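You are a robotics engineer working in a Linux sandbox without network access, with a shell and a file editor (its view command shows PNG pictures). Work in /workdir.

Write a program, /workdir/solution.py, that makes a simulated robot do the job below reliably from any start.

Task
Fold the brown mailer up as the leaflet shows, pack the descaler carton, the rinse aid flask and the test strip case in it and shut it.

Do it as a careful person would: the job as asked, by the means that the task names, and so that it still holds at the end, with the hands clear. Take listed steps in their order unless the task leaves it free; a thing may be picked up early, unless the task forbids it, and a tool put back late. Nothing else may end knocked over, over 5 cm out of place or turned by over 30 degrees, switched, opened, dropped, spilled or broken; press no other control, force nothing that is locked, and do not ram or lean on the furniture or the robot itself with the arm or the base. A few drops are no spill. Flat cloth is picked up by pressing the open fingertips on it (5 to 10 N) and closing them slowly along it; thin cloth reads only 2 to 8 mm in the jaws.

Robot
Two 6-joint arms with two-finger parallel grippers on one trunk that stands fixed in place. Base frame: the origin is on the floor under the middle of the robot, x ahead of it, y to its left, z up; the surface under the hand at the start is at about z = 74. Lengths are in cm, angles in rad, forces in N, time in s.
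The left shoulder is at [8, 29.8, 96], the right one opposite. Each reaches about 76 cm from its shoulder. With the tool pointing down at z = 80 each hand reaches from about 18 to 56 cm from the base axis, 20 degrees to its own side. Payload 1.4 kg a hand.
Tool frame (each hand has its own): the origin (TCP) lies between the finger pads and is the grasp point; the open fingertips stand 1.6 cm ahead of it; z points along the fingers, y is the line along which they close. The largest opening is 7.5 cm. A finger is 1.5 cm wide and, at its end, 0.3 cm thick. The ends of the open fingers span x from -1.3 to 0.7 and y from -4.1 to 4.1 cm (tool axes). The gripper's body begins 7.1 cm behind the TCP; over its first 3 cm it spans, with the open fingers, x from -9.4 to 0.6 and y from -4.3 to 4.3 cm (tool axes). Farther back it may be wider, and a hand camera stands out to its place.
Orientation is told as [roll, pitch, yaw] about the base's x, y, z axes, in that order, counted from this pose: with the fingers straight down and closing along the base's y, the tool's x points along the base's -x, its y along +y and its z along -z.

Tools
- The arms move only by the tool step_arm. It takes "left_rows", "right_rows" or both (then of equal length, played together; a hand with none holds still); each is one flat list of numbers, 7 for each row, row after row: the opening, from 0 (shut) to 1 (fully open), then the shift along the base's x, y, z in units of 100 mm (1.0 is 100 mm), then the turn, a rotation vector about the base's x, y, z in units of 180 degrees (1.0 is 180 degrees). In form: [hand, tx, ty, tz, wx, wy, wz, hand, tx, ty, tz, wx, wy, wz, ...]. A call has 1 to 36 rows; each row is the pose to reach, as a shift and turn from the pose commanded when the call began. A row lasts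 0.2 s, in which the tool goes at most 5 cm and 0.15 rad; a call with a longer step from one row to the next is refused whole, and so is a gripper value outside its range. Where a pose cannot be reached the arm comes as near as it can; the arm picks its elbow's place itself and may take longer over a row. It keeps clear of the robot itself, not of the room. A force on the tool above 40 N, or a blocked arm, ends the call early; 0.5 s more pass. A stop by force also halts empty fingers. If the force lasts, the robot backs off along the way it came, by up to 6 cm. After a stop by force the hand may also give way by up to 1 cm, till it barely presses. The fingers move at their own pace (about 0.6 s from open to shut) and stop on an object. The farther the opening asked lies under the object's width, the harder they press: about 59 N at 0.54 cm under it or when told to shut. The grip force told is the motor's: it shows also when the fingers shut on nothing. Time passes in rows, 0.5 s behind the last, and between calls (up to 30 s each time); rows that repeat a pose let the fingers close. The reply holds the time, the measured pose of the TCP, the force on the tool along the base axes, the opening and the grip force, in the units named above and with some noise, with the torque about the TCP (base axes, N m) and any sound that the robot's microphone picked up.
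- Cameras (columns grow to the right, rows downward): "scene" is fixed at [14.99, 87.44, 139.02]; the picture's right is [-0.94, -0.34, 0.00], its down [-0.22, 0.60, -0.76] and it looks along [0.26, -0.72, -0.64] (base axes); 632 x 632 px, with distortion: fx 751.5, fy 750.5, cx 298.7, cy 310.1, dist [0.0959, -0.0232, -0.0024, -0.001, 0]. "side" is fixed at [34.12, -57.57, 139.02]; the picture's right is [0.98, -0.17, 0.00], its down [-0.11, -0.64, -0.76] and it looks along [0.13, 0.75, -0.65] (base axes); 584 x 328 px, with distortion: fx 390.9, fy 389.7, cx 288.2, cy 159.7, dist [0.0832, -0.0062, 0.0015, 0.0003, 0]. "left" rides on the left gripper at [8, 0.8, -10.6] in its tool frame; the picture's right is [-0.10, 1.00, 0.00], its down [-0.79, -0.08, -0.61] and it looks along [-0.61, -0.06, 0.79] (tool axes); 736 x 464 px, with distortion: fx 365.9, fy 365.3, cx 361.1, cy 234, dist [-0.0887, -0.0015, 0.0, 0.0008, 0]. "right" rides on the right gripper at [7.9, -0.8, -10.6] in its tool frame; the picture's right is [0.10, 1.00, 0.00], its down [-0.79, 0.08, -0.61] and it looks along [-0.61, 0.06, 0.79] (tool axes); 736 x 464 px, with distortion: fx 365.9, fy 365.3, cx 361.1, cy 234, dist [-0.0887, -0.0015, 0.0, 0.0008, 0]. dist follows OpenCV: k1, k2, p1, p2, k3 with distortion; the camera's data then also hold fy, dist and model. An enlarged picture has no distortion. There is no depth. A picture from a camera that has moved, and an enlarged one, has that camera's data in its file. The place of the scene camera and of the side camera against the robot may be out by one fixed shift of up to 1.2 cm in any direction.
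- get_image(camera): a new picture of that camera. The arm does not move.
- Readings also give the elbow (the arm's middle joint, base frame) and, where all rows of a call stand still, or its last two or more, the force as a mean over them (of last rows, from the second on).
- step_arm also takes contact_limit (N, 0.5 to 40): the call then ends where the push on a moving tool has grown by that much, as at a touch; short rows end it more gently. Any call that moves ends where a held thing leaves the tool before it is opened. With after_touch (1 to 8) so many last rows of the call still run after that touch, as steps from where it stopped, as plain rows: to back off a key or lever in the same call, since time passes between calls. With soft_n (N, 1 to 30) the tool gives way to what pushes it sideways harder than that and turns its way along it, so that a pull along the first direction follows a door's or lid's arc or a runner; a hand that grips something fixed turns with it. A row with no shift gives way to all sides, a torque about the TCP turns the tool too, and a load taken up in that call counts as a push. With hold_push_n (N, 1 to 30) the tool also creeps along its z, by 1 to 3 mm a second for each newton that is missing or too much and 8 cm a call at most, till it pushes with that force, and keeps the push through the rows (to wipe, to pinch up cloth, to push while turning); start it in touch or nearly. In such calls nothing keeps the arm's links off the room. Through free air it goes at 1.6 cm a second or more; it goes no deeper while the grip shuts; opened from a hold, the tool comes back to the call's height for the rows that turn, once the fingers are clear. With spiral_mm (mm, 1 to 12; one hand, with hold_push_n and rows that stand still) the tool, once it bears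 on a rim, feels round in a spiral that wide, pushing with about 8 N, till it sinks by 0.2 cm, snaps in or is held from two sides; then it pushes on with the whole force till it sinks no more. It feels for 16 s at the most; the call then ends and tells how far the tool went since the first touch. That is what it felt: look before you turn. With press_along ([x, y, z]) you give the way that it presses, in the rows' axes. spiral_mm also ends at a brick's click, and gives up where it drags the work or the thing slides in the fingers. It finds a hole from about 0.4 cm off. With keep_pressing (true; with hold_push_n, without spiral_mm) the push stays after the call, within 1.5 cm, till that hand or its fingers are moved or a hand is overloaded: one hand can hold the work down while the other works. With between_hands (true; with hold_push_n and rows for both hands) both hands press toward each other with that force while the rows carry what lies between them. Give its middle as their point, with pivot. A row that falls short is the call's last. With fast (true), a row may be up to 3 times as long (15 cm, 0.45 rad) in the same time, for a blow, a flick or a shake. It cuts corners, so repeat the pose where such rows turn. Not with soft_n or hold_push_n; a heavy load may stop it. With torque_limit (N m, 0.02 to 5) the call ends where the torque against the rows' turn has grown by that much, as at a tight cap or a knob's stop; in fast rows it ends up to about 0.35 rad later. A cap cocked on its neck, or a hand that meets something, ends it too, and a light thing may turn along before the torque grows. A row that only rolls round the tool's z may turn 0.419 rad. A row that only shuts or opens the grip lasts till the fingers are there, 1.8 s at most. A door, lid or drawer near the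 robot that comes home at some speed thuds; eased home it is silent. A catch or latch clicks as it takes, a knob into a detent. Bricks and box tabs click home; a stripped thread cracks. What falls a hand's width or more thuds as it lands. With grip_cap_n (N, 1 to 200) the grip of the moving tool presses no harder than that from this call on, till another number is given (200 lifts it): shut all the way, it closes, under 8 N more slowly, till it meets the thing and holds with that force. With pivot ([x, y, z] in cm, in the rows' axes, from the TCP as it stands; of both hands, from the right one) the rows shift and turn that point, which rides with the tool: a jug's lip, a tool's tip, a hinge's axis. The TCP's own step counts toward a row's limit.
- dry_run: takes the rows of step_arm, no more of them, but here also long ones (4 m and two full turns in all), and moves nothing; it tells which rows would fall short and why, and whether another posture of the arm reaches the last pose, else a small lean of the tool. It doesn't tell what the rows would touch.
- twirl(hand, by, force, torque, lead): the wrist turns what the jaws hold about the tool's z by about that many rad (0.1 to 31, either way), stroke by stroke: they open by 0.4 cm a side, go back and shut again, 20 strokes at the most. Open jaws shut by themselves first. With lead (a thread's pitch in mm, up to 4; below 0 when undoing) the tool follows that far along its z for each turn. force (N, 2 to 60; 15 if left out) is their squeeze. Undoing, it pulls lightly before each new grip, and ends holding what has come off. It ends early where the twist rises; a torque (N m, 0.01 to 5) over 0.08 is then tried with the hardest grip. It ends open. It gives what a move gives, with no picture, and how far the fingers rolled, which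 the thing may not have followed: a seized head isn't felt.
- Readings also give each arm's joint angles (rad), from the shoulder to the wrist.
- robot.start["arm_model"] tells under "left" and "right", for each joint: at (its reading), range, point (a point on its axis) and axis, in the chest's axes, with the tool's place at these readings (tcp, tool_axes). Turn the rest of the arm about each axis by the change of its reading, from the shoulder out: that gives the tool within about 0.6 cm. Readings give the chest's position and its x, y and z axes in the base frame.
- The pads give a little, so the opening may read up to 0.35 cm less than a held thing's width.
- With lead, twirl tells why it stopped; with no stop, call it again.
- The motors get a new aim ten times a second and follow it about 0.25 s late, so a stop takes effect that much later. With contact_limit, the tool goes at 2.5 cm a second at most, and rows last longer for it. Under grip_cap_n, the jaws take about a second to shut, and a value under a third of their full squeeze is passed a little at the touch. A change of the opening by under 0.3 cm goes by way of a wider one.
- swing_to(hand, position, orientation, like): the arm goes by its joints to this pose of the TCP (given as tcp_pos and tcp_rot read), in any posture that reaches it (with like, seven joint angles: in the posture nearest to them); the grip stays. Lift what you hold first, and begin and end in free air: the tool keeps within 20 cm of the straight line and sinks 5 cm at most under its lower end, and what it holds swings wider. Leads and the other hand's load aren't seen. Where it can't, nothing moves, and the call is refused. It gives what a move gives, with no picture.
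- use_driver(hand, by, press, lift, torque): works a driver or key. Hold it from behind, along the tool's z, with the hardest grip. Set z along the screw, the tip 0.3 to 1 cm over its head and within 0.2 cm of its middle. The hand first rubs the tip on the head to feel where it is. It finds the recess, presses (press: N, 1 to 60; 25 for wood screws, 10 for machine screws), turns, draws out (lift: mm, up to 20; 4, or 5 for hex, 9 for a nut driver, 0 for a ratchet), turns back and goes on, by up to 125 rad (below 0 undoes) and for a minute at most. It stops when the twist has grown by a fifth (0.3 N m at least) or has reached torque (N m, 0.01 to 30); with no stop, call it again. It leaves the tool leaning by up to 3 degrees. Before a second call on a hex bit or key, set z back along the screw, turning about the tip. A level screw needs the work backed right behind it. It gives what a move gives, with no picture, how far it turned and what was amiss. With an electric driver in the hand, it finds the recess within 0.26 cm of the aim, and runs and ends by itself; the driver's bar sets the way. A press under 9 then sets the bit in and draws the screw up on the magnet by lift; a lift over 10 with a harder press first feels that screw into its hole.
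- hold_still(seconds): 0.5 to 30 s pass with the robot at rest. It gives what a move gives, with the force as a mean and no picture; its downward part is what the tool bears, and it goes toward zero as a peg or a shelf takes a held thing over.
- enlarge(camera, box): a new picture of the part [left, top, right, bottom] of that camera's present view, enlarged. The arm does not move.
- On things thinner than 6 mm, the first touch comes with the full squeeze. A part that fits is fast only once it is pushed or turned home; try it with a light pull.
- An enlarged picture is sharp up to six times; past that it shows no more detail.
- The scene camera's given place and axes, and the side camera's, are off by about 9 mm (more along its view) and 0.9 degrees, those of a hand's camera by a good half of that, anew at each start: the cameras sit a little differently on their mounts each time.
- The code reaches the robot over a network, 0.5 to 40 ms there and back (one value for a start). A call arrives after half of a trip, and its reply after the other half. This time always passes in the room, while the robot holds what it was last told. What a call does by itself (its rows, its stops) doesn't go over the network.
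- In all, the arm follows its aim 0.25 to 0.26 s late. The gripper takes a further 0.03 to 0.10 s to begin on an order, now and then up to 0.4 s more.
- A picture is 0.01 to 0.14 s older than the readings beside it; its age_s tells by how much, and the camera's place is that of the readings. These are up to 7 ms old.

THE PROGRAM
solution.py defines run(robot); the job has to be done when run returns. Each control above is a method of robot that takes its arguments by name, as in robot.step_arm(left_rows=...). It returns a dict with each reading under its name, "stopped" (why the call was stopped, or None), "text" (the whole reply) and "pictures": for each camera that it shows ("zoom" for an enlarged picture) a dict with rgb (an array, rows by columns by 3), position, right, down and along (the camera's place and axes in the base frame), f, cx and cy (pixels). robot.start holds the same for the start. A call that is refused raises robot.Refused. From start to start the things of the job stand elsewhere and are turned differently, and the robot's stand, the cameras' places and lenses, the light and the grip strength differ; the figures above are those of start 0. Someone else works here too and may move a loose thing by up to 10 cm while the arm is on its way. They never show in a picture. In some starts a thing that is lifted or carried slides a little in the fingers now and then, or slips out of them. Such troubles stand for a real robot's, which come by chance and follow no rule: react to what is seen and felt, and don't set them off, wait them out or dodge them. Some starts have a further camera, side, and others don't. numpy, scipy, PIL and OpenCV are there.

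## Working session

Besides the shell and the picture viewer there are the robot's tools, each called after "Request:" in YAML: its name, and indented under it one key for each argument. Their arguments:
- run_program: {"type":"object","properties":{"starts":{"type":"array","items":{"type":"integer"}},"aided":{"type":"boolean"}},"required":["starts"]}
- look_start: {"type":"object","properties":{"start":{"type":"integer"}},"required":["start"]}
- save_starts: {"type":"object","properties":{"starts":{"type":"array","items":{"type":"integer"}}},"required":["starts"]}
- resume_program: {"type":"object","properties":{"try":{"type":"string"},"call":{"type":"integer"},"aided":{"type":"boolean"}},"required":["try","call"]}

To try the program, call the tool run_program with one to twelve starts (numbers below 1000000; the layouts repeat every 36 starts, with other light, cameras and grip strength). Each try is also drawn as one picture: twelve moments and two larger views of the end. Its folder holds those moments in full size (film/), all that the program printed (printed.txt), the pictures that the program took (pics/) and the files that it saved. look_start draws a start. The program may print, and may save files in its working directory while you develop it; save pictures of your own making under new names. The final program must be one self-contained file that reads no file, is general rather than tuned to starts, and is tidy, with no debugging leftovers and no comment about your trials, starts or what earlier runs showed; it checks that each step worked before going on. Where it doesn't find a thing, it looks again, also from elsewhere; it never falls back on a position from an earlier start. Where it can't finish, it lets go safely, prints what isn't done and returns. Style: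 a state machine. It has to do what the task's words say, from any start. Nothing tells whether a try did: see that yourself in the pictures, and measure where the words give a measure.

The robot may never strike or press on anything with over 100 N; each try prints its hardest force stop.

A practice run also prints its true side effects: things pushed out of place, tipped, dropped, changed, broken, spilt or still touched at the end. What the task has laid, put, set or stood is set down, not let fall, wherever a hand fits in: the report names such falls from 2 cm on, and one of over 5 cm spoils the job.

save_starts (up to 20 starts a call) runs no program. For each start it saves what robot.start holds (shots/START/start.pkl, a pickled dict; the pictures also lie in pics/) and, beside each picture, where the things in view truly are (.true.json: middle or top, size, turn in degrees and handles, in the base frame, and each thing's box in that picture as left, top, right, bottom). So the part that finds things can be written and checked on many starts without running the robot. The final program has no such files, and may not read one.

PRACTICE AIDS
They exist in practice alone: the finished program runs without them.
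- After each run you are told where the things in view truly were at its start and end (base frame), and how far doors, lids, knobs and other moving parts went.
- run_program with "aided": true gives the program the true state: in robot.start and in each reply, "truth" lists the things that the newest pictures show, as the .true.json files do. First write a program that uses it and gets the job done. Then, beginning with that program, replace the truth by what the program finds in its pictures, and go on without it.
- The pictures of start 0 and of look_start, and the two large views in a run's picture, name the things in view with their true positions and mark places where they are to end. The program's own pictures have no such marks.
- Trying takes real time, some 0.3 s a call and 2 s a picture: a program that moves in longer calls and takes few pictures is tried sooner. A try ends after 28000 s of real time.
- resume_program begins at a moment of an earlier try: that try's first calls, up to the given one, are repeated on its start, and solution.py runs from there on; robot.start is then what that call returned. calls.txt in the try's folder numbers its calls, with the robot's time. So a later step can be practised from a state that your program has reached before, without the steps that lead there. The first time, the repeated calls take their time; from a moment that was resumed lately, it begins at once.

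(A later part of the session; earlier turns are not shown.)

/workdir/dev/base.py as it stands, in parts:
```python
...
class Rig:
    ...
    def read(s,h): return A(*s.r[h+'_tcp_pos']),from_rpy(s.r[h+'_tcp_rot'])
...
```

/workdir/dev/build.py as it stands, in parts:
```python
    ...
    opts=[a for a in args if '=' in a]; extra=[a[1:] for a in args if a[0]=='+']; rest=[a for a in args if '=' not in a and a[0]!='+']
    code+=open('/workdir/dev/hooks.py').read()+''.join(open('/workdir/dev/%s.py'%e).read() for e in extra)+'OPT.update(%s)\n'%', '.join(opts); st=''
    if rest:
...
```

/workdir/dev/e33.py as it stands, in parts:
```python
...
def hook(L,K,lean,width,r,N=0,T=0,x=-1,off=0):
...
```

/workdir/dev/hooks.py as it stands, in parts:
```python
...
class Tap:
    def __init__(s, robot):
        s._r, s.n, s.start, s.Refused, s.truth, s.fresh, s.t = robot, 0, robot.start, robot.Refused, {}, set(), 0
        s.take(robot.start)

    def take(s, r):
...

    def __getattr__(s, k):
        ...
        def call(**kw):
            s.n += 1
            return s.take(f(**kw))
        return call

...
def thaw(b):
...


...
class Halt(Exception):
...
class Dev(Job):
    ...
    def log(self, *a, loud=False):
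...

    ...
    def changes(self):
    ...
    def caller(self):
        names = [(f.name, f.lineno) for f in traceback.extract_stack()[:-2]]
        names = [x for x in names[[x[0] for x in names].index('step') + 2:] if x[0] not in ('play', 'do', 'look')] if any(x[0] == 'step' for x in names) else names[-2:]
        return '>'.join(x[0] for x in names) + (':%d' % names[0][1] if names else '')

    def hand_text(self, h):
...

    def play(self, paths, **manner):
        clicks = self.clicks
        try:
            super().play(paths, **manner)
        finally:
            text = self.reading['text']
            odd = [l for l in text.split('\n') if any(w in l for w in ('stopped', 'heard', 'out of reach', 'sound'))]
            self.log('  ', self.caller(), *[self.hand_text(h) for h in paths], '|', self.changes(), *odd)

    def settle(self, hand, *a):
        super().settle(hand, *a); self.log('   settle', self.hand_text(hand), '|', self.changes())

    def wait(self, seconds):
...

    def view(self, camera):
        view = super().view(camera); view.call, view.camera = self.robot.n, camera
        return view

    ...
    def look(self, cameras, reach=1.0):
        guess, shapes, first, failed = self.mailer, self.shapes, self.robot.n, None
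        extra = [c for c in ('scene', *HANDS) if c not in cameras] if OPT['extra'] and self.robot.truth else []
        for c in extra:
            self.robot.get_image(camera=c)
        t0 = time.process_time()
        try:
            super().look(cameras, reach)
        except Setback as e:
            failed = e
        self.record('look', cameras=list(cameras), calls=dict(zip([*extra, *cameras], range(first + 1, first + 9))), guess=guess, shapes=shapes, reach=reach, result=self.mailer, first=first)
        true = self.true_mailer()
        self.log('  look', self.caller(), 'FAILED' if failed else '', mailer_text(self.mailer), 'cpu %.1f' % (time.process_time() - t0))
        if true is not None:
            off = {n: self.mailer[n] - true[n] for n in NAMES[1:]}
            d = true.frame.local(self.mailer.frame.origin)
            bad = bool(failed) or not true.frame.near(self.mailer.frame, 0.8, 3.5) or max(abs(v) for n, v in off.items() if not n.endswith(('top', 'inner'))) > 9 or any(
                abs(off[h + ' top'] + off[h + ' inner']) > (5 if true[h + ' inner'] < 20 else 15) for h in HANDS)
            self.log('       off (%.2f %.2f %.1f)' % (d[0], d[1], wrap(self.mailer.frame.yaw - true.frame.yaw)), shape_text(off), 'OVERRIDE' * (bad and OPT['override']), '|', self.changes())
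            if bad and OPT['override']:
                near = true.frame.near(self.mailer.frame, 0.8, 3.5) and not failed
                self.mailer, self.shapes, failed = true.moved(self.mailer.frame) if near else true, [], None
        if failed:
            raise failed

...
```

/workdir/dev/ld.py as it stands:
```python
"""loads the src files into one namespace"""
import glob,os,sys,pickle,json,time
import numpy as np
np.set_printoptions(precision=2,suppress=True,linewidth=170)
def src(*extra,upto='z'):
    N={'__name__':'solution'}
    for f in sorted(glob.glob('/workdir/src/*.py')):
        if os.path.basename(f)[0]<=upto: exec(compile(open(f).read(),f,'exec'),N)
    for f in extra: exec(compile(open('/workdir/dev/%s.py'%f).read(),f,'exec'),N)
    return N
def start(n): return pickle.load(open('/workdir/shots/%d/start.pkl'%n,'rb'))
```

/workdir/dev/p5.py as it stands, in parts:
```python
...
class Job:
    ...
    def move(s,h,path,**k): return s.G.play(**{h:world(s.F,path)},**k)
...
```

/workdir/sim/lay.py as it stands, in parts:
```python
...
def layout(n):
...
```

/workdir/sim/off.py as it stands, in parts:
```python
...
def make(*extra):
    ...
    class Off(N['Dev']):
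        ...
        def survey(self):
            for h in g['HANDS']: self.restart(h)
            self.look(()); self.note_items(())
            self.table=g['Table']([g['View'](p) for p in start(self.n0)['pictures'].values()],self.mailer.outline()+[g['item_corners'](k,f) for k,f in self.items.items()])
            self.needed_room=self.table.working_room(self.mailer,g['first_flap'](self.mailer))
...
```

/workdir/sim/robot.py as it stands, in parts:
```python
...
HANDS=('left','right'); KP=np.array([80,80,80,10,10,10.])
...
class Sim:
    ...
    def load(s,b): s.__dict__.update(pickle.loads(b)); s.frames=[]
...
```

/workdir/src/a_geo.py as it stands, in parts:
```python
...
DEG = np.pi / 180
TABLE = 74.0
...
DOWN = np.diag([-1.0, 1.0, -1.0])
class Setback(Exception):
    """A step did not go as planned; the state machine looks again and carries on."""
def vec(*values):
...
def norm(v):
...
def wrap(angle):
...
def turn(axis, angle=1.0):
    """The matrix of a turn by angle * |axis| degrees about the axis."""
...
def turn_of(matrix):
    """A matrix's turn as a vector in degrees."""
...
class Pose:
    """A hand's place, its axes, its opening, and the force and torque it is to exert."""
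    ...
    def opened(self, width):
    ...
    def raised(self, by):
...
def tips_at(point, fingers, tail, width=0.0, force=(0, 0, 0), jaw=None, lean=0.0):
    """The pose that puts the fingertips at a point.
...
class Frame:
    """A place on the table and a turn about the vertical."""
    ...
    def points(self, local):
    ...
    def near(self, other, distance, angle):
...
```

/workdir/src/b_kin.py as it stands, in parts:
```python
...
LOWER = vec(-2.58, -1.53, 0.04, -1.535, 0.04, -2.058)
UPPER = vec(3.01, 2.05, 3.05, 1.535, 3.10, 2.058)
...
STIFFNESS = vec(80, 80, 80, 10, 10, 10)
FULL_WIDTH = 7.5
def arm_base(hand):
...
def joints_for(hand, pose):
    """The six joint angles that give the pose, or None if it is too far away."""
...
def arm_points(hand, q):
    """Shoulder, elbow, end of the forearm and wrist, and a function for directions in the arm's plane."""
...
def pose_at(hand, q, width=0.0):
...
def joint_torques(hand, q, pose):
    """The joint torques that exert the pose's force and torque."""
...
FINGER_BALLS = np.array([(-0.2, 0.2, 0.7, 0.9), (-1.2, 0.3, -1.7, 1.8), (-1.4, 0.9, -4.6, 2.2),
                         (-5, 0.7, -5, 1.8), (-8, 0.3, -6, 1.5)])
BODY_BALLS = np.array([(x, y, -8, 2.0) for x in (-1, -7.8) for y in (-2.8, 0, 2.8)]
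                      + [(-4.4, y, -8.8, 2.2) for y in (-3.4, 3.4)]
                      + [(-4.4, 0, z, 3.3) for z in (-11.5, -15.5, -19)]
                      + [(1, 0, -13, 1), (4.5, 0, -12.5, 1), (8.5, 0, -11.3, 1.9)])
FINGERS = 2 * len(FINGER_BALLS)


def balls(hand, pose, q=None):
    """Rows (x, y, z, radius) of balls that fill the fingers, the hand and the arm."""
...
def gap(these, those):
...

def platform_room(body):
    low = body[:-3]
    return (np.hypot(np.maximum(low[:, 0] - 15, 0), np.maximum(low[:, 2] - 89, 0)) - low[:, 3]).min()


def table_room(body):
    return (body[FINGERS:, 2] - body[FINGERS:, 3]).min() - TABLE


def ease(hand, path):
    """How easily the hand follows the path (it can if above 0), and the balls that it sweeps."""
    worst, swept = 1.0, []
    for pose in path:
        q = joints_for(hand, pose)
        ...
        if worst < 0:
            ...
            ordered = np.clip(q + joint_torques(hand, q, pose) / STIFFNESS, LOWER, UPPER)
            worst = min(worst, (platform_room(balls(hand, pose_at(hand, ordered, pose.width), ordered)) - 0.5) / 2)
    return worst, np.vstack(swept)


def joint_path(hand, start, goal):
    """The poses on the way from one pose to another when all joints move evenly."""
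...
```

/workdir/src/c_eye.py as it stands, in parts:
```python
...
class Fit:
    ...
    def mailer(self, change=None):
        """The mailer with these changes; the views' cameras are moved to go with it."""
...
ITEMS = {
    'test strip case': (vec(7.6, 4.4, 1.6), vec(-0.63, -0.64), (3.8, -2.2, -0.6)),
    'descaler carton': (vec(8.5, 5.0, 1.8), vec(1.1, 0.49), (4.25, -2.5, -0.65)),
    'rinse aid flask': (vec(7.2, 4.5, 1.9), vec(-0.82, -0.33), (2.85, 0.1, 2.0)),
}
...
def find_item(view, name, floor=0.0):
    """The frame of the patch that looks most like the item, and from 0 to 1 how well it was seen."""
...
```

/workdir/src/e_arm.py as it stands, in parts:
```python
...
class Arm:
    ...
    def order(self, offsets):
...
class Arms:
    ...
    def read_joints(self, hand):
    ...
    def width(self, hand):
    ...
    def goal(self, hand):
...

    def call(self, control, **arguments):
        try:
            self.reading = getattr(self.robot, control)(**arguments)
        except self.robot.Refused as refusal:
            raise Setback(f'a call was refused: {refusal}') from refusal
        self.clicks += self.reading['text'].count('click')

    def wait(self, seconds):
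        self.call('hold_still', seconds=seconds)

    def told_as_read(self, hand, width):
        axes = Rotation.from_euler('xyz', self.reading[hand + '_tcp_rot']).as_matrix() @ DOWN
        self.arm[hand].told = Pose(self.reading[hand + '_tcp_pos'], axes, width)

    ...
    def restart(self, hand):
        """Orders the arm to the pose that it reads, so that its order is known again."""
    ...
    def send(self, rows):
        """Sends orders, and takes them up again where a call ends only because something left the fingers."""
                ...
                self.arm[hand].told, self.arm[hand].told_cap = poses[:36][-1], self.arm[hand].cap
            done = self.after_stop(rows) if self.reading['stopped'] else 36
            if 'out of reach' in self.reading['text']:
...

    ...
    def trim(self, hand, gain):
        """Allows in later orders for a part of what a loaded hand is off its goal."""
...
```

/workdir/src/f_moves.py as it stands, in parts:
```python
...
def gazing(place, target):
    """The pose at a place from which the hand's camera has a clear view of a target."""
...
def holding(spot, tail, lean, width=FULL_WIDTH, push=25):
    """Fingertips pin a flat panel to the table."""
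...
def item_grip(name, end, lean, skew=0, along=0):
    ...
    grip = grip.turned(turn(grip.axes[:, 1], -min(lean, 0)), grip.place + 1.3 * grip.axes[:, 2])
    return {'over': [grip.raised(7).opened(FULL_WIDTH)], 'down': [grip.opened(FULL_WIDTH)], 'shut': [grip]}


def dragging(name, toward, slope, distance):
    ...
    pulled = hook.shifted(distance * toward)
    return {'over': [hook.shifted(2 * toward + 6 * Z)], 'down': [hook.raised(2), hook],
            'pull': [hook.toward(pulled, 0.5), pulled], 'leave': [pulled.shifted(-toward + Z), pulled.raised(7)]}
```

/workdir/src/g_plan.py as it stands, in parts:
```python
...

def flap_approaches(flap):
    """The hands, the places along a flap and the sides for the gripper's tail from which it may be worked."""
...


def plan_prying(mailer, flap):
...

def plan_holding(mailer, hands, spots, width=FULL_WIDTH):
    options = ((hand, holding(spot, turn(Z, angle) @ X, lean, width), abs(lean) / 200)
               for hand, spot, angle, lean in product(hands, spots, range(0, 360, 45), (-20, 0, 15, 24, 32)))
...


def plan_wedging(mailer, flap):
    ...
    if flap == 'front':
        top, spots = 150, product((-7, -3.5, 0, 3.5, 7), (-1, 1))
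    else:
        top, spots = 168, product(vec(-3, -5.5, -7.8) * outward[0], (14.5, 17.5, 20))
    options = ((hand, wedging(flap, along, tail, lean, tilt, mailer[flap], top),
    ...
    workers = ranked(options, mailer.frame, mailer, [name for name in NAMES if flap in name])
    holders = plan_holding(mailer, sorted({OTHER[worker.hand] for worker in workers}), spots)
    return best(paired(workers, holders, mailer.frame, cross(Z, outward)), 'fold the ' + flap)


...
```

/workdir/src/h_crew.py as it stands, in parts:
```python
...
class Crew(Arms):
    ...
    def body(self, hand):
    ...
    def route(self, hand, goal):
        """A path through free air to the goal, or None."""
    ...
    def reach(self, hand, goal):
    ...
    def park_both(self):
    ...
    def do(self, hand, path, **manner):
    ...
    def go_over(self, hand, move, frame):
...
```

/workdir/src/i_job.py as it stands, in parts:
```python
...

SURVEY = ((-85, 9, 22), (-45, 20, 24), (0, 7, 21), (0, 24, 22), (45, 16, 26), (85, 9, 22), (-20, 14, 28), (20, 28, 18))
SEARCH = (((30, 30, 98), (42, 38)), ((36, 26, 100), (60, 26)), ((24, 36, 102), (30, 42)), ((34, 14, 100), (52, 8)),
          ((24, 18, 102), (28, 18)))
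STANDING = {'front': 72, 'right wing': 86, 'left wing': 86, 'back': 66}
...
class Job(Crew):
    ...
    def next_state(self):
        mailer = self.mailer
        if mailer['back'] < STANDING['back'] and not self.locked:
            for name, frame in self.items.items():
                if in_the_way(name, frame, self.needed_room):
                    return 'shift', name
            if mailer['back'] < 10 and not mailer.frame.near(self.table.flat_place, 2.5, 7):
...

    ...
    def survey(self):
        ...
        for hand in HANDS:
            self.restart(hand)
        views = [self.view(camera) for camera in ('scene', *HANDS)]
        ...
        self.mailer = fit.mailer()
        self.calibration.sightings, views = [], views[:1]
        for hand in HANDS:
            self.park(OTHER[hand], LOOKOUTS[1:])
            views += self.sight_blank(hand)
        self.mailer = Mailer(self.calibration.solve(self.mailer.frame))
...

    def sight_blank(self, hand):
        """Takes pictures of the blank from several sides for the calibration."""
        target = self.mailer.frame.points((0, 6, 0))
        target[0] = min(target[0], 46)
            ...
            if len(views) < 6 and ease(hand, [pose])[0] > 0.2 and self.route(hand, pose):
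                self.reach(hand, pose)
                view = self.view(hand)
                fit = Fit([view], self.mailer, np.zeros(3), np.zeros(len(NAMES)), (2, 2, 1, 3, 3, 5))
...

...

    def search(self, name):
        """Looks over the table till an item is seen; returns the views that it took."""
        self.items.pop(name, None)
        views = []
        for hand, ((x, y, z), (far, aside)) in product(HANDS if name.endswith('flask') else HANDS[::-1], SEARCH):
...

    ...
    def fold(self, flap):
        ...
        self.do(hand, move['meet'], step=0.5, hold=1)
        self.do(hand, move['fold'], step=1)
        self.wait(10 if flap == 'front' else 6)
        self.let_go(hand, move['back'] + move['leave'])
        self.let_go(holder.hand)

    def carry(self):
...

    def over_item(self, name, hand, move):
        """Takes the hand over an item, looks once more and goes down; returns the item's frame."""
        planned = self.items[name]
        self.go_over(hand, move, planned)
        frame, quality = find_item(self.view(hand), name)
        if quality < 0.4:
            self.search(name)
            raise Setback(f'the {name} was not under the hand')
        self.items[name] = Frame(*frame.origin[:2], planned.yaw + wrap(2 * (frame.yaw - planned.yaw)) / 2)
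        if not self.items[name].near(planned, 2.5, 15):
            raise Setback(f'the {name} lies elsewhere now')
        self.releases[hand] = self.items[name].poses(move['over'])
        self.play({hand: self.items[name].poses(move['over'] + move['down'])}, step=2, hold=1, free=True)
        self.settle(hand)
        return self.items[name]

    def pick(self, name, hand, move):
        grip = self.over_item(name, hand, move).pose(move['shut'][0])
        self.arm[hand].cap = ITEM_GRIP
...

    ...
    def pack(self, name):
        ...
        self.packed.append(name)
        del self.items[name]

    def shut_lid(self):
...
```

View /workdir/view/a.png

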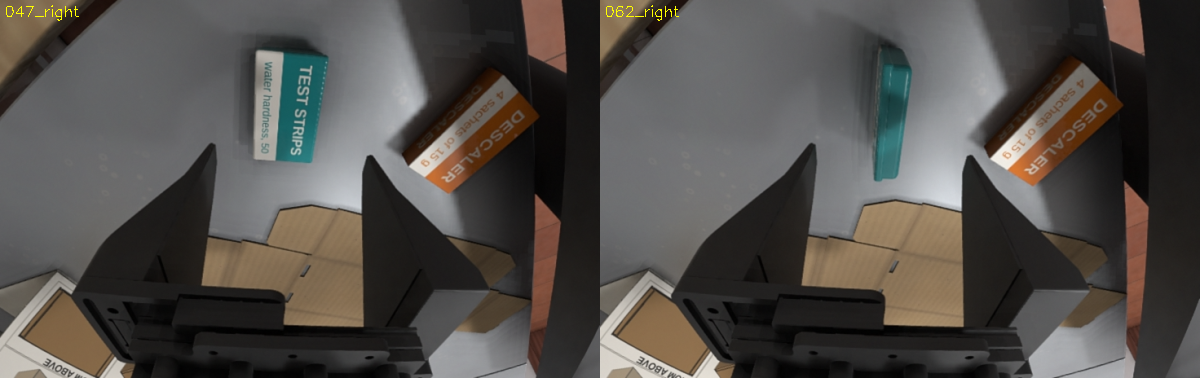

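```bash
cd /workdir; cat > dev/ed.py <<'E'
def sub(name,old,new,count=1):
    p='/workdir/'+name if '/' in name else [f for f in __import__('glob').glob('/workdir/src/%s*.py'%name)][0]; s=open(p).read()
    assert s.count(old)>=1,('missing',name,old[:60]); assert count!=1 or s.count(old)==1,('many',name,old[:60])
    open(p,'w').write(s.replace(old,new))
def between(name,first,upto,new):
    p='/workdir/'+name if '/' in name else [f for f in __import__('glob').glob('/workdir/src/%s*.py'%name)][0]; s=open(p).read()
    assert s.count(first)==1,('first',s.count(first),first); a=s.index(first); b=len(s) if upto is None else s.index(upto,a+1)
    open(p,'w').write(s[:a]+new+s[b:])
E
sim/run - <<'E'
from ed import *
between('e','    def told_as_read','    def play(','''    def restart(self, hand, width):
        """Orders the arm to the pose that it reads, so that its order is known again, and makes that its goal."""
        arm, place, turned = self.arm[hand], self.reading[hand + '_tcp_pos'], self.reading[hand + '_tcp_rot']
        arm.told = Pose(place, Rotation.from_euler('xyz', turned).as_matrix() @ DOWN, min(width, FULL_WIDTH))
        self.relax(hand)
        self.call('swing_to', hand=hand, position=list(place), orientation=list(turned),
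                  like=list(self.reading[hand + '_joint angles']))

    def relax(self, hand):
        """Makes the pose that the hand is in its goal, without load."""
        arm = self.arm[hand]
        arm.goal = pose_at(hand, np.clip(self.joints(hand), LOWER + 0.01, UPPER - 0.01), arm.told.width)
        arm.heading, arm.bias = np.zeros(6), np.zeros(6)

''')
between('e',"            done = self.after_stop(rows) if","    def settle(","""            done = self.after_stop(rows) if self.reading['stopped'] or 'out of reach' in self.reading['text'] else 36
            rows = {hand: poses[done:] for hand, poses in rows.items()}

    def after_stop(self, rows):
        \"\"\"A stop voids both arms' orders.  Returns the number of rows that need not be sent again.\"\"\"
        stopped, slip = self.reading['stopped'], re.search(r'stopped in row (\\d+).*left the tool', self.reading['text'])
        if not slip:
            for hand in HANDS if stopped else rows:
                self.restart(hand, self.arm[hand].told.width if hand not in rows else self.width(hand))
            raise Setback('an arm was stopped' if stopped else 'an arm fell short')
        done, self.slipped = int(slip.group(1)) - 1, True
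        for hand, arm in self.arm.items():
            kept = arm.told, arm.goal, arm.heading, arm.bias
            self.restart(hand, rows[hand][done].width if hand in rows else arm.told.width)
            order, arm.goal, arm.heading, arm.bias = kept
            if hand not in rows and norm(arm.goal.force) > 0:
                self.send({hand: [order]})
        return done

""")
sub('i','self.restart(hand)','self.restart(hand, self.width(hand))')
sub('sim/off.py','self.restart(h)','self.restart(h,self.width(h))')
sub('b','''            worst = min(worst, (platform_room(balls(hand, pose_at(hand, ordered, pose.width), ordered)) - 0.5) / 2)
''','''            order = pose_at(hand, ordered, pose.width)
            worst = min(worst, (platform_room(balls(hand, order, ordered)) - 0.5) / 2, (13 - norm(order.place - pose.place)) / 5)
''')
sub('g','''def plan_holding(mailer, hands, spots, width=FULL_WIDTH):
    options = ((hand, holding(spot, turn(Z, angle) @ X, lean, width), abs(lean) / 200)''','''def plan_holding(mailer, hands, spots, width=FULL_WIDTH, push=25):
    options = ((hand, holding(spot, turn(Z, angle) @ X, lean, width, push), abs(lean) / 200)''')
sub('g',"top, spots = 150,","top, push, spots = 150, 25,")
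sub('g',"top, spots = 168,","top, push, spots = 168, 18,")
sub('g',"for worker in workers}), spots)","for worker in workers}), spots, push=push)")
sub('g','def flap_approaches(','''def plan_sightings(hand, target, count=6):
    """Poses from which a hand's camera sees the table round a target, as unlike one another as may be."""
    ahead = (target - arm_base(hand)) * (1, 1, 0)
    distance, ahead = norm(ahead), ahead / norm(ahead)
    target = target - np.clip(distance - 40, 0, 14) * ahead
    poses = [gazing(target - back * turn(Z, swing) @ ahead + up * Z, target)
             for swing, back, up in product((-85, -45, 0, 45, 85), (7, 14, 21, 28), (20, 26))]
    poses = [pose for pose in poses if ease(hand, [pose])[0] > 0.5]
    joints, chosen = np.array([joints_for(hand, pose) for pose in poses]), [0]
    while len(chosen) < min(count, len(poses)):
        chosen.append(cdist(joints, joints[chosen]).min(1).argmax())
    return [poses[i] for i in sorted(chosen, key=lambda i: joints[i, 5])]


def flap_approaches(''')
between('i','SURVEY = ','SEARCH = ','')
between('i',"        target = self.mailer.frame.points((0, 6, 0))","                self.reach(hand, pose)\n                view","""        views = []
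        for pose in plan_sightings(hand, self.mailer.frame.points((0, 5, 0))):
            if self.route(hand, pose):
""")
sub('i',"""        self.do(hand, move['fold'], step=1)
        self.wait(10 if""","""        self.do(hand, move['fold'], step=1)
        if flap == 'front':
            self.trim(hand, 0.7)
            self.do(hand, move['fold'][-1:], hold=1)
        self.wait(10 if""")
between('i',"    def over_item(","    def pick(",'''    def over_item(self, name, hand, move):
        """Takes the hand down to an item, with a look from above and one from close by; returns the item's frame."""
        planned = self.items[name]
        self.go_over(hand, move, planned)
        for path in (move['near'], move['down']):
            frame, quality = find_item(self.view(hand), name)
            if quality < 0.4:
                self.items[name] = None
                raise Setback(f'the {name} is not under the hand')
            frame = self.items[name] = Frame(*frame.origin[:2], planned.yaw + wrap(2 * (frame.yaw - planned.yaw)) / 2)
            if not frame.near(planned, 3, 15):
                raise Setback(f'the {name} lies elsewhere now')
            self.releases[hand] = frame.poses(move['over'])
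            self.play({hand: frame.poses([move['near'][0]] + path)}, step=2, hold=1, free=True)
        self.settle(hand)
        return frame

''')
sub('i',"""                self.items[name] = None
""","""                del self.items[name]
""")
sub('i',"""        mailer = self.mailer
        if mailer['back'] < STANDING""","""        mailer = self.mailer
        for name in ITEMS:
            if name not in self.items and name not in self.packed:
                return 'find', name
        if mailer['back'] < STANDING""")
sub('i',"""    def search(self, name):
        \"\"\"Looks over the table till an item is seen; returns the views that it took.\"\"\"
        self.items.pop(name, None)
""","""    def find(self, name):
        self.search(name)

    def search(self, name):
        \"\"\"Looks over the table till an item is seen; returns the views that it took.\"\"\"
""")
sub('f',"""    return {'over': [grip.raised(7).opened(FULL_WIDTH)], 'down': [grip.opened(FULL_WIDTH)], 'shut': [grip]}""","""    wide = grip.opened(FULL_WIDTH)
    return {'over': [wide.raised(7)], 'near': [wide.raised(2.2)], 'down': [wide], 'shut': [grip]}""")
sub('f',"'down': [hook.raised(2), hook],","'near': [hook.raised(3)], 'down': [hook],")
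sub('dev/hooks.py',"""    def play(self, paths, **manner):
        clicks = self.clicks
        try:
            super().play(paths, **manner)
        finally:
            text = self.reading['text']
            odd = [l for l in text.split('\\n') if any(w in l for w in ('stopped', 'heard', 'out of reach', 'sound'))]
            self.log('  ', self.caller(), *[self.hand_text(h) for h in paths], '|', self.changes(), *odd)
""","""    def call(self, control, **arguments):
        super().call(control, **arguments)
        for l in self.reading['text'].split('\\n'):
            if any(w in l for w in ('stopped', 'heard', 'out of reach', 'sound')):
                self.log('   **', l.replace('; the commanded pose is now the measured one', ''))

    def play(self, paths, **manner):
        try:
            super().play(paths, **manner)
        finally:
            self.log('  ', self.caller(), *[self.hand_text(h) for h in paths], '|', self.changes())
""")
sub('dev/hooks.py',"""            s.n += 1
""","""            s.n += 1
            s.pics += k in ('get_image', 'enlarge')
""")
sub('dev/hooks.py',"        s.take(robot.start)\n","        s.pics = 0\n        s.take(robot.start)\n")
sub('dev/hooks.py',"first, failed = self.mailer, self.shapes, self.robot.n, None","first, failed = self.mailer, self.shapes, self.robot.pics, None")
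sub('dev/hooks.py',"range(first + 1, first + 9)","range(first, first + 9)")
sub('dev/hooks.py',"view.call, view.camera = self.robot.n, camera","view.call, view.camera = self.robot.pics - 1, camera")
sub('dev/hooks.py',"'>'.join(x[0] for x in names) + (':%d' % names[0][1] if names else '')","'>'.join(x[0] for x in names[-2:]) + (':%d' % (names[0][1] % 1000) if names else '')")
E
cat > /tmp/a2.py <<'E'
from ld import *
from lay import layout
N=src(upto='g'); globals().update(N)
for n in range(36):
    T=layout(n); F=Frame(*T['brown mailer']['centre'][:2],T['brown mailer']['yaw'])
    print(n,[(len(P),np.round(np.std([joints_for(h,p) for p in P],0)/DEG).astype(int).tolist()) for h in HANDS for P in [plan_sightings(h,F.points((0,5,0)))]]) if n%5==0 else [plan_sightings(h,F.points((0,5,0)))[5] for h in HANDS]
E
sim/run /tmp/a2.py; sed -i '/relay_spots/d;/relay/d' /tmp/t1.py; (sim/run /tmp/t1.py $(seq 0 17) > /tmp/o1 &  sim/run /tmp/t1.py $(seq 18 35) > /tmp/o2; wait); cat /tmp/o1 /tmp/o2 | cut -c1-170 | awk 'NR%4==1 || /FAIL|STUCK|NO/'
```

```text
0 [(6, [30, 26, 20, 6, 20, 77]), (6, [33, 32, 24, 10, 22, 71])]
5 [(6, [28, 26, 26, 13, 23, 61]), (6, [34, 33, 24, 10, 22, 71])]
10 [(6, [27, 24, 20, 6, 18, 69]), (6, [34, 33, 24, 10, 22, 71])]
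15 [(6, [34, 33, 24, 10, 22, 71]), (6, [29, 29, 28, 12, 22, 60])]
20 [(6, [34, 33, 24, 10, 22, 71]), (6, [34, 33, 24, 10, 22, 71])]
25 [(6, [34, 33, 24, 10, 22, 71]), (6, [34, 33, 24, 10, 22, 71])]
30 [(6, [25, 26, 20, 7, 17, 71]), (6, [34, 33, 24, 10, 22, 71])]
35 [(6, [25, 26, 20, 7, 17, 71]), (6, [34, 33, 24, 10, 22, 71])]
 0 xf33 t>r d>l L:r1.0,r1.0/0.9 cl-0.5 R:r-0.1,r0.8/0.9 B:0.5/0.5 cr0.0 F:l0.9,l0.7/0.8 | r0.9 l0.9 l1.0 11s
 2 xf37 t>l d>r r>l F:l1.0,r0.7/0.9 cl1.0 FAIL no hand can lift the right wing | l0.8 r1.0 l1.0 5s
 4 xf38 r>l F:r1.0,l0.7/1.0 cl1.0 FAIL no hand can lift the right wing | r0.9 d>r r0.5 l1.0 8s
 5 xf38 F:r1.0,l0.7/1.0 cr1.0 FAIL no hand can lift the right wing | drag test r1.0 r1.0 r>l l0.7 6s
 7 xf37 t>r d>r F:l1.0,r0.5/0.7 cl1.0 FAIL no hand can lift the right wing | r0.9 r1.0 l1.0 8s
 8 xf32 t>r r>l F:r1.0,r0.8/1.0 cr1.0 R:r-0.0,r0.8/0.8 L:l-0.0,l0.8/0.8 B:0.6/0.5 cl1.0 | r1.0 d>r r0.7 l1.0 9s
 9 xf38 t>r d>r r>l F:l0.4,r0.7/0.8 cl1.0 FAIL no hand can lift the right wing | r0.8 r1.0 l1.0 8s
11 xf38 t>r d>r r>l F:l0.5,l0.3/0.6 cl-0.1 cl1.0 FAIL no hand can lift the right wing | r0.8 r1.0 l1.0 3s
12 xf38 d>r r>l F:r0.8,l0.7/1.0 cl1.0 FAIL no hand can lift the right wing | r1.0 r1.0 l1.0 8s
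14 xf38 r>l R:l0.8,l0.8/0.9 cl-0.1 F:r0.8,r1.0/0.7 cl0.5 FAIL no hand can lift the left wing | t>r r0.3 r1.0 l0.9 9s
15 xf38 t>r d>r F:l1.0,r0.8/1.0 cl1.0 FAIL no hand can lift the right wing | r1.0 r1.0 l1.0 8s
16 xf34 t>r d>r F:l0.8,r0.3/0.9 cl1.0 R:r-0.1,r0.8/0.9 L:l-0.1,l0.8/0.9 B:0.9/0.5 cl1.0 | r0.8 r0.9 l1.0 9s
17 xf38 t>r d>r r>l R:l1.0,l0.8/1.0 cl-0.4 F:l1.0,r0.8/1.0 cl1.0 FAIL no hand can lift the left wing | r0.9 r1.0 l1.0 12s
18 xf38 r>l F:r1.0,l0.7/1.0 cl1.0 FAIL no hand can lift the right wing | t>r r0.5 d>r r0.5 l1.0 8s
19 xf38 t>r F:l0.6,r0.8/0.6 cr1.0 FAIL no hand can lift the right wing | r1.0 r1.0 l0.2 8s
20 xf38 F:l0.8,r0.7/1.0 cl1.0 FAIL no hand can lift the right wing | drag test r1.0 r1.0 l0.1 9s
21 xf38 t>r F:l1.0,r0.7/1.0 cl1.0 FAIL no hand can lift the right wing | r1.0 r0.5 l0.9 10s
23 xf38 t>r d>r r>l F:r0.8,l0.8/1.0 cl1.0 FAIL no hand can lift the right wing | r1.0 r1.0 l1.0 9s
24 xf33 r>l F:r1.0,r1.0/0.7 cr0.4 cl1.0 R:r-0.1,r0.8/0.9 L:l-0.1,l0.8/0.9 B:0.5/0.5 cl1.0 | r1.0 d>r r1.0 l1.0 8s
27 xf38 t>r d>l F:l1.0,r0.7/1.0 cl1.0 FAIL no hand can lift the right wing | r0.8 l1.0 l1.0 8s
28 xf38 t>r F:l1.0,r0.5/1.0 cl1.0 FAIL no hand can lift the right wing | r0.9 l1.0 l0.6 8s
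29 xf38 t>r d>l R:r0.8,l0.7/0.8 cr-0.0 F:r0.9,l1.0/0.9 cl1.0 FAIL no hand can lift the left wing | r0.9 l0.7 l1.0 15s
32 xf34 t>r d>l L:l0.7,l0.8/0.3 cl0.3 R:r-0.1,r0.8/0.9 B:0.6/0.5 cr0.0 F:l0.9,l0.7/0.8 | r0.9 l1.0 l1.0 7s
34 xf38 t>r d>r F:l0.3,r0.7/0.8 cl1.0 FAIL no hand can lift the right wing | r0.9 r1.0 l1.0 8s
```

```bash
cd /workdir; sed -i 's/(13 - norm(order.place - pose.place)) \/ 5/(130 - norm(order.place - pose.place)) \/ 5/' src/b_kin.py; cat > /tmp/a1.py <<'E'
from ld import *
N=src('hooks'); globals().update(N)
import glob
for f in sorted(glob.glob('/workdir/runs/057_start7/cp_*pry*')):
    d=thaw(open(f,'rb').read()); M=d['data']['mailer']; c=plan_prying(M,d['state'][1])
    for p in (c.move['press'][-1],c.move['lift'][2],c.move['lift'][-1]):
        p=M.frame.pose(p); q=joints_for(c.hand,p); dq=joint_torques(c.hand,q,p)/STIFFNESS; o=pose_at(c.hand,q+dq)
        print(f[-22:],c.hand,'dq',dq/DEG,'dp',o.place-p.place,'%.1f'%norm(o.place-p.place),'rot %.0f'%norm(turn_of(o.axes@p.axes.T)),'z',p.axes[:,2])
E
sim/run /tmp/a1.py; grep -rh "blocked" runs/*/printed.txt | cut -c1-200 | head
```

```text
/cp_0138_pry_front.pkl left dq [ 0.    5.16  2.57 -2.61 -6.43  0.21] dp [-3.12  1.24 -3.84] 5.1 rot 8 z [ 0.04  0.01 -1.  ]
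/cp_0138_pry_front.pkl left dq [ 0.    5.31  2.18 -8.83  0.26 -2.03] dp [ 0.27 -0.01 -5.01] 5.0 rot 3 z [-0.38 -0.06 -0.92]
/cp_0138_pry_front.pkl left dq [  0.     5.31   1.96 -11.38   1.94  -2.65] dp [ 1.38 -0.34 -5.83] 6.0 rot 6 z [-0.49 -0.07 -0.87]
190_pry_right_wing.pkl right dq [ 0.    7.91  4.69 11.27  1.77 -2.  ] dp [-10.32  -4.94  -8.76] 14.4 rot 24 z [ 0.5   0.04 -0.87]
190_pry_right_wing.pkl right dq [ 0.    7.93  4.32  5.67 -6.31  0.28] dp [-7.63 -2.59 -8.99] 12.1 rot 19 z [ 0.51 -0.32 -0.8 ]
190_pry_right_wing.pkl right dq [ 0.    7.9   4.13  3.4  -8.74  1.03] dp [-6.71 -1.66 -9.42] 11.7 rot 17 z [ 0.51 -0.42 -0.75]
0250_pry_left_wing.pkl left dq [ 0.    7.66  4.59 11.29  1.66 -2.  ] dp [-10.37   4.54  -8.26] 14.0 rot 24 z [ 0.5  -0.02 -0.87]
0250_pry_left_wing.pkl left dq [ 0.    7.69  4.21  5.41 -6.39  0.28] dp [-7.55  2.26 -8.47] 11.6 rot 18 z [ 0.49  0.35 -0.8 ]
0250_pry_left_wing.pkl left dq [ 0.    7.66  4.01  3.05 -8.8   1.03] dp [-6.6   1.36 -8.91] 11.2 rot 17 z [ 0.49  0.45 -0.75]
```

```bash
cd /workdir; cat > dev/x1.py <<'E'


def _inspect(self):
    self.park_both()
    for x, y, lean, tail, single in ((36, -30, 38, X, 0), (54, -32, 8, -X, 0), (58, -30, 30, -X, 0), (58, -30, 30, -X, 1), (36, -30, 0, Y, 0), (48, -32, 35, Y, 0)):
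        def at(up, f=0):
            return tips_at(vec(x, y, TABLE + up), -Z, tail, 7.5, -f * Z, lean=lean)
        if ease('right', [at(0)])[0] < 0:
            print('skip', x, lean); continue
        try:
            self.reach('right', at(6)); self.play({'right': [at(0.8), at(0, 3)]}, step=0.5)
            for f in ([36] if single else range(12, 38, 2)):
                self.play({'right': [at(0, f)]}, hold=1); last = self.arm['right'].told; q = self.read_joints('right'); F = self.reading['right_force']
                note = (f, (joints_for('right', last) - q) / DEG, norm(last.place - vec(*self.reading['right_tcp_pos'])), norm(turn_of(last.axes @ pose_at('right', q).axes.T)), F)
        except Setback as e:
            print(e, end=' ')
        print(x, lean, 'last ok', *note)
        self.play({'right': [at(0), at(7)]})
    raise Halt()
Dev.inspect = _inspect
E
python3 dev/build.py +x1
```

```text
2359 lines
```

Request:
run_program:
  starts: [0]
  aided: true

```text
start 0: the program ran to its end; ended at 63 s after 57 calls; force stops 0; side effects: none; picture: runs/058_start0/film.png
truly, at the start (base frame, cm): brown mailer middle [40.9, 17.5, 74.1], turned 122.0 degrees; descaler carton middle [32.3, -14.8, 74.9], turned 130.0 degrees; brown mailer inside top [40.5, 17.3, 74.3], turned 122.0 degrees; rinse aid flask middle [35.6, 48.7, 75.0], turned -142.0 degrees; test strip case middle [57.8, -12.6, 74.8], turned -137.0 degrees; brown mailer left lid wing middle [32.0, -1.3, 74.1], turned to 0.0 degrees (shut 90.0, open 0.0); brown mailer tuck flap middle [18.9, 3.8, 74.1], turned to -0.0 degrees (shut 90.0, open 0.0); brown mailer right back ear middle [27.2, 23.0, 74.1], turned to 0.0 degrees (shut 90.0, open 0.0); brown mailer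 right outer wall middle [33.8, 28.8, 74.1], turned to -0.0 degrees (shut 90.0, open 0.0); brown mailer right wall top middle [31.8, 32.0, 74.1], turned to 0.0 degrees (shut 90.0, open 0.0); brown mailer lid middle [26.0, 8.2, 74.1], turned to -0.0 degrees (shut 90.0, open 0.0); brown mailer right inner wall middle [29.8, 35.1, 74.1], turned to 0.0 degrees (shut 90.0, open 0.0); brown mailer left back ear middle [39.8, 2.8, 74.1], turned to 0.0 degrees (shut 90.0, open 0.0); brown mailer right lid wing middle [20.0, 17.8, 74.1], turned to 0.0 degrees (shut 90.0, open 0.0); brown mailer right front ear middle [41.9, 32.2, 74.1], turned to -0.0 degrees (shut 90.0, open 0.0); brown mailer back wall middle [33.3, 12.8, 74.1], turned to -0.0 degrees (shut 90.0, open 0.0)
truly, at the end (base frame, cm): brown mailer middle [40.9, 17.5, 74.1], turned 122.0 degrees; descaler carton middle [32.3, -14.8, 74.9], turned 130.0 degrees; brown mailer inside top [40.5, 17.3, 74.3], turned 122.0 degrees; rinse aid flask middle [35.6, 48.7, 75.0], turned -142.0 degrees; test strip case middle [57.8, -12.6, 74.8], turned -137.0 degrees; brown mailer right back ear middle [27.2, 23.0, 74.1], turned to 0.0 degrees (shut 90.0, open 0.0); brown mailer right outer wall middle [33.8, 28.8, 74.1], turned to -0.0 degrees (shut 90.0, open 0.0); brown mailer right wall top middle [31.8, 32.0, 74.1], turned to 0.0 degrees (shut 90.0, open 0.0); brown mailer right inner wall middle [29.8, 35.1, 74.1], turned to 0.0 degrees (shut 90.0, open 0.0); brown mailer right lid wing middle [20.0, 17.8, 74.1], turned to 0.0 degrees (shut 90.0, open 0.0); brown mailer back wall middle [33.3, 12.8, 74.1], turned to -0.0 degrees (shut 90.0, open 0.0); brown mailer right front ear middle [41.9, 32.2, 74.1], turned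 to -0.0 degrees (shut 90.0, open 0.0); brown mailer lid middle [26.0, 8.2, 74.1], turned to -0.0 degrees (shut 90.0, open 0.0); brown mailer front wall middle [48.3, 22.2, 74.1], turned to 0.0 degrees (shut 90.0, open 0.0); linen caddy middle [38.8, -43.4, 76.0], turned 0.0 degrees; brown mailer tuck flap middle [18.9, 3.8, 74.1], turned to -0.0 degrees (shut 90.0, open 0.0)
truly, parts that move: brown mailer left lid wing turns from 90 (shut) to 0 (open) degrees: 0 at the start, 0 to 0 on the way, 0 at the end; brown mailer tuck flap turns from 90 (shut) to 0 (open) degrees: -0 at the start, -0 to -0 on the way, -0 at the end; brown mailer right back ear turns from 90 (shut) to 0 (open) degrees: 0 at the start, 0 to 0 on the way, 0 at the end; brown mailer right outer wall turns from 90 (shut) to 0 (open) degrees: -0 at the start, -0 to -0 on the way, -0 at the end; brown mailer right wall top turns from 90 (shut) to 0 (open) degrees: 0 at the start, 0 to 0 on the way, 0 at the end; brown mailer lid turns from 90 (shut) to 0 (open) degrees: -0 at the start, -0 to -0 on the way, -0 at the end; brown mailer right inner wall turns from 90 (shut) to 0 (open) degrees: 0 at the start, 0 to 0 on the way, 0 at the end; brown mailer left back ear turns from 90 (shut) to 0 (open) degrees: 0 at the start, 0 to 0 on the way, 0 at the end
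survey: an arm fell short
survey: an arm fell short
survey: an arm fell short
survey: an arm fell short
survey: an arm fell short
Not done: the step "survey" keeps failing. Not packed: test strip case, descaler carton, rinse aid flask. The mailer is not shut.
surve@0 ! surve@12 ! surve@23 ! surve@34 ! surve@45 ! end t63
```

```bash
cd /workdir; grep "\*\*\|offsets\|shift\|mailer (" runs/058*/log.txt | cut -c1-330
```

```text
  10 t  11    ** left hand out of reach, approached as far as the arm can: row 11 (row 11: the arm would meet the robot's body; short by 0.5 cm and 0.035 rad)
  21 t  22    ** left hand out of reach, approached as far as the arm can: row 11 (row 11: the arm would meet the robot's body; short by 0.5 cm and 0.035 rad)
  32 t  33    ** left hand out of reach, approached as far as the arm can: row 11 (row 11: the arm would meet the robot's body; short by 0.4 cm and 0.017 rad)
  43 t  44    ** left hand out of reach, approached as far as the arm can: row 11 (row 11: the arm would meet the robot's body; short by 0.5 cm and 0.035 rad)
  54 t  55    ** left hand out of reach, approached as far as the arm can: row 11 (row 11: the arm would meet the robot's body; short by 0.4 cm and 0.017 rad)
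```

```bash
cd /workdir; head -8 runs/058*/log.txt | cut -c1-150; cat > /tmp/a3.py <<'E'
from ld import *
N=src('hooks'); globals().update(N)
F=Frame(40.9,17.5,122); P=plan_sightings('left',F.points((0,5,0)))
for p in P: print(p.place,joints_for('left',p)/DEG,p.axes[:,2])
for a,b in zip(P[:2],P[1:3]):
    print()
    for i,p in enumerate(joint_path('left',a,b)):
        q=joints_for('left',p); B=balls('left',p,q); n=len(B)-10
        hand=B[:n]; up=B[-3:]; sh=np.array([[*arm_points('left',q)[0],4.6],[*arm_base('left')-4*Z,5]])
        print(i+1,p.place,q/DEG,'plat %.1f'%platform_room(B),'upper %.1f'%gap(hand,up),'should %.1f'%gap(hand,sh), 'fore %.1f'%gap(hand,B[-8:-3]))
E
sim/run /tmp/a3.py
```

```text
   0 t   0 STATE survey
   6 t   6    sight_blank>reach:291 l e[-0.  -0.1 -0.1] F[-0. -3.  1.] w7.49 | mailer[40.9, 17.5, 74.1] y122 t0 case[57.8, -12.6, 74.8] y-137 t0 carto
   8 t   8    sight_blank>reach:291 l e[-0.1 -0.4  0.3] F[ 3.  2. -1.] w7.49 | 
  10 t  11    ** left hand out of reach, approached as far as the arm can: row 11 (row 11: the arm would meet the robot's body; short by 0.5 cm and 0.
  11 t  12    sight_blank>reach:291 l e[0.1 0.  0.1] F[-1.  1.  0.] w7.49 | 
  11 t  12 SETBACK
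  11 t  12 STATE recover
  11 t  12 STATE survey
[29.93 34.74 94.  ] [-22.63  -5.78 119.49  67.33  58.89 -92.  ] [ 0.18 -0.48 -0.86]
[39.2  21.37 94.  ] [ 19.64  17.11  93.3   68.5   85.83 -75.32] [-0.01 -0.07 -1.  ]
[17.83 24.15 94.  ] [ 26.85 -56.74 146.06  59.08  90.78   1.26] [ 0.47 -0.22 -0.85]
[30.03 12.61 94.  ] [ 32.82   7.46 104.81  62.58  95.75  48.1 ] [ 0.13  0.04 -0.99]
[16.77  8.12 94.  ] [ 75.56  -5.11 119.    68.33 121.58  94.23] [ 0.5   0.16 -0.85]
[29.39  2.89 94.  ] [ 52.07  22.24  86.03  78.16 110.08 108.17] [ 0.21  0.29 -0.93]

1 [31.39 33.69 94.03] [-16.59  -2.51 115.75  67.5   62.74 -89.62] plat 12.6 upper 14.9 should 12.4 fore 0.9
2 [32.89 32.39 94.05] [-10.55   0.76 112.    67.66  66.59 -87.24] plat 14.0 upper 15.6 should 13.9 fore 0.8
3 [34.38 30.79 94.06] [ -4.51   4.03 108.26  67.83  70.44 -84.85] plat 15.3 upper 16.4 should 15.3 fore 0.7
4 [35.81 28.9  94.06] [  1.53   7.3  104.52  68.    74.28 -82.47] plat 16.6 upper 17.2 should 16.8 fore 0.6
5 [37.13 26.69 94.05] [  7.57  10.57 100.78  68.17  78.13 -80.09] plat 17.7 upper 17.8 should 18.3 fore 0.6
6 [38.28 24.18 94.03] [ 13.61  13.84  97.04  68.34  81.98 -77.71] plat 18.7 upper 18.5 should 19.8 fore 0.5
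7 [39.2  21.37 94.  ] [ 19.64  17.11  93.3   68.5   85.83 -75.32] plat 19.4 upper 18.5 should 21.3 fore 0.5

1 [37.33 21.68 95.35] [ 20.2   11.43  97.35  67.78  86.21 -69.43] plat 18.1 upper 18.4 should 19.6 fore 0.5
2 [35.39 22.01 96.46] [ 20.75   5.75 101.41  67.05  86.59 -63.54] plat 16.9 upper 17.6 should 18.0 fore 0.6
3 [33.43 22.34 97.32] [ 21.31   0.07 105.47  66.33  86.97 -57.65] plat 15.5 upper 16.4 should 16.4 fore 0.6
4 [31.46 22.68 97.94] [ 21.86  -5.61 109.53  65.6   87.35 -51.76] plat 14.2 upper 14.5 should 14.9 fore 0.6
5 [29.53 23.   98.31] [ 22.42 -11.29 113.59  64.88  87.73 -45.87] plat 12.9 upper 12.6 should 13.4 fore 0.7
6 [27.64 23.3  98.45] [ 22.97 -16.97 117.65  64.15  88.11 -39.98] plat 11.6 upper 10.8 should 11.6 fore 0.7
7 [25.83 23.58 98.37] [ 23.53 -22.65 121.7   63.43  88.49 -34.09] plat 10.4 upper 9.0 should 9.1 fore 0.7
8 [24.13 23.82 98.07] [ 24.08 -28.34 125.76  62.7   88.87 -28.2 ] plat 9.3 upper 7.4 should 6.8 fore 0.8
9 [22.55 24.01 97.57] [ 24.63 -34.02 129.82  61.98  89.25 -22.3 ] plat 8.1 upper 6.0 should 4.5 fore 0.8
10 [21.11 24.15 96.89] [ 25.19 -39.7  133.88  61.25  89.64 -16.41] plat 7.1 upper 4.8 should 2.3 fore 0.8
11 [19.84 24.23 96.06] [ 25.74 -45.38 137.94  60.53  90.02 -10.52] plat 6.0 upper 4.0 should 0.3 fore 0.9
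12 [18.74 24.23 95.09] [ 26.3  -51.06 142.    59.8   90.4   -4.63] plat 4.9 upper 3.5 should -1.5 fore 0.9
13 [17.83 24.15 94.  ] [ 26.85 -56.74 146.06  59.08  90.78   1.26] plat 3.9 upper 3.5 should -2.8 fore 0.9
```

```bash
cd /workdir; sim/run - <<'E'
from ed import *
between('b','def platform_room(body):','def table_room(','''def platform_room(body):
    """The clearance of a hand and its forearm from the robot's stand, and of the hand from the shoulders."""
    low = body[:-3]
    return min((np.hypot(np.maximum(low[:, 0] - 15, 0), np.maximum(low[:, 2] - 89, 0)) - low[:, 3]).min(),
               gap(body[:FINGERS + len(BODY_BALLS)], SHOULDERS))


''')
sub('b',"FINGERS = 2 * len(FINGER_BALLS)\n","FINGERS = 2 * len(FINGER_BALLS)\nSHOULDERS = np.array([(7, y, 95, 6.5) for y in (-30, 30)])\n")
sub('b','(130 - norm(order.place - pose.place)) / 5','(15 - norm(order.place - pose.place)) / 2')
E
sim/run /tmp/a3.py | awk 'NR<7'; python3 dev/build.py +x1
```

```text
[29.93 34.74 94.  ] [-22.63  -5.78 119.49  67.33  58.89 -92.  ] [ 0.18 -0.48 -0.86]
[39.2  21.37 94.  ] [ 19.64  17.11  93.3   68.5   85.83 -75.32] [-0.01 -0.07 -1.  ]
[ 17.83  24.15 100.  ] [ 26.51 -43.35 127.22  72.5   90.43   0.98] [ 0.36 -0.17 -0.92]
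[30.03 12.61 94.  ] [ 32.82   7.46 104.81  62.58  95.75  48.1 ] [ 0.13  0.04 -0.99]
[16.77  8.12 94.  ] [ 75.56  -5.11 119.    68.33 121.58  94.23] [ 0.5   0.16 -0.85]
[29.39  2.89 94.  ] [ 52.07  22.24  86.03  78.16 110.08 108.17] [ 0.21  0.29 -0.93]
2362 lines
```

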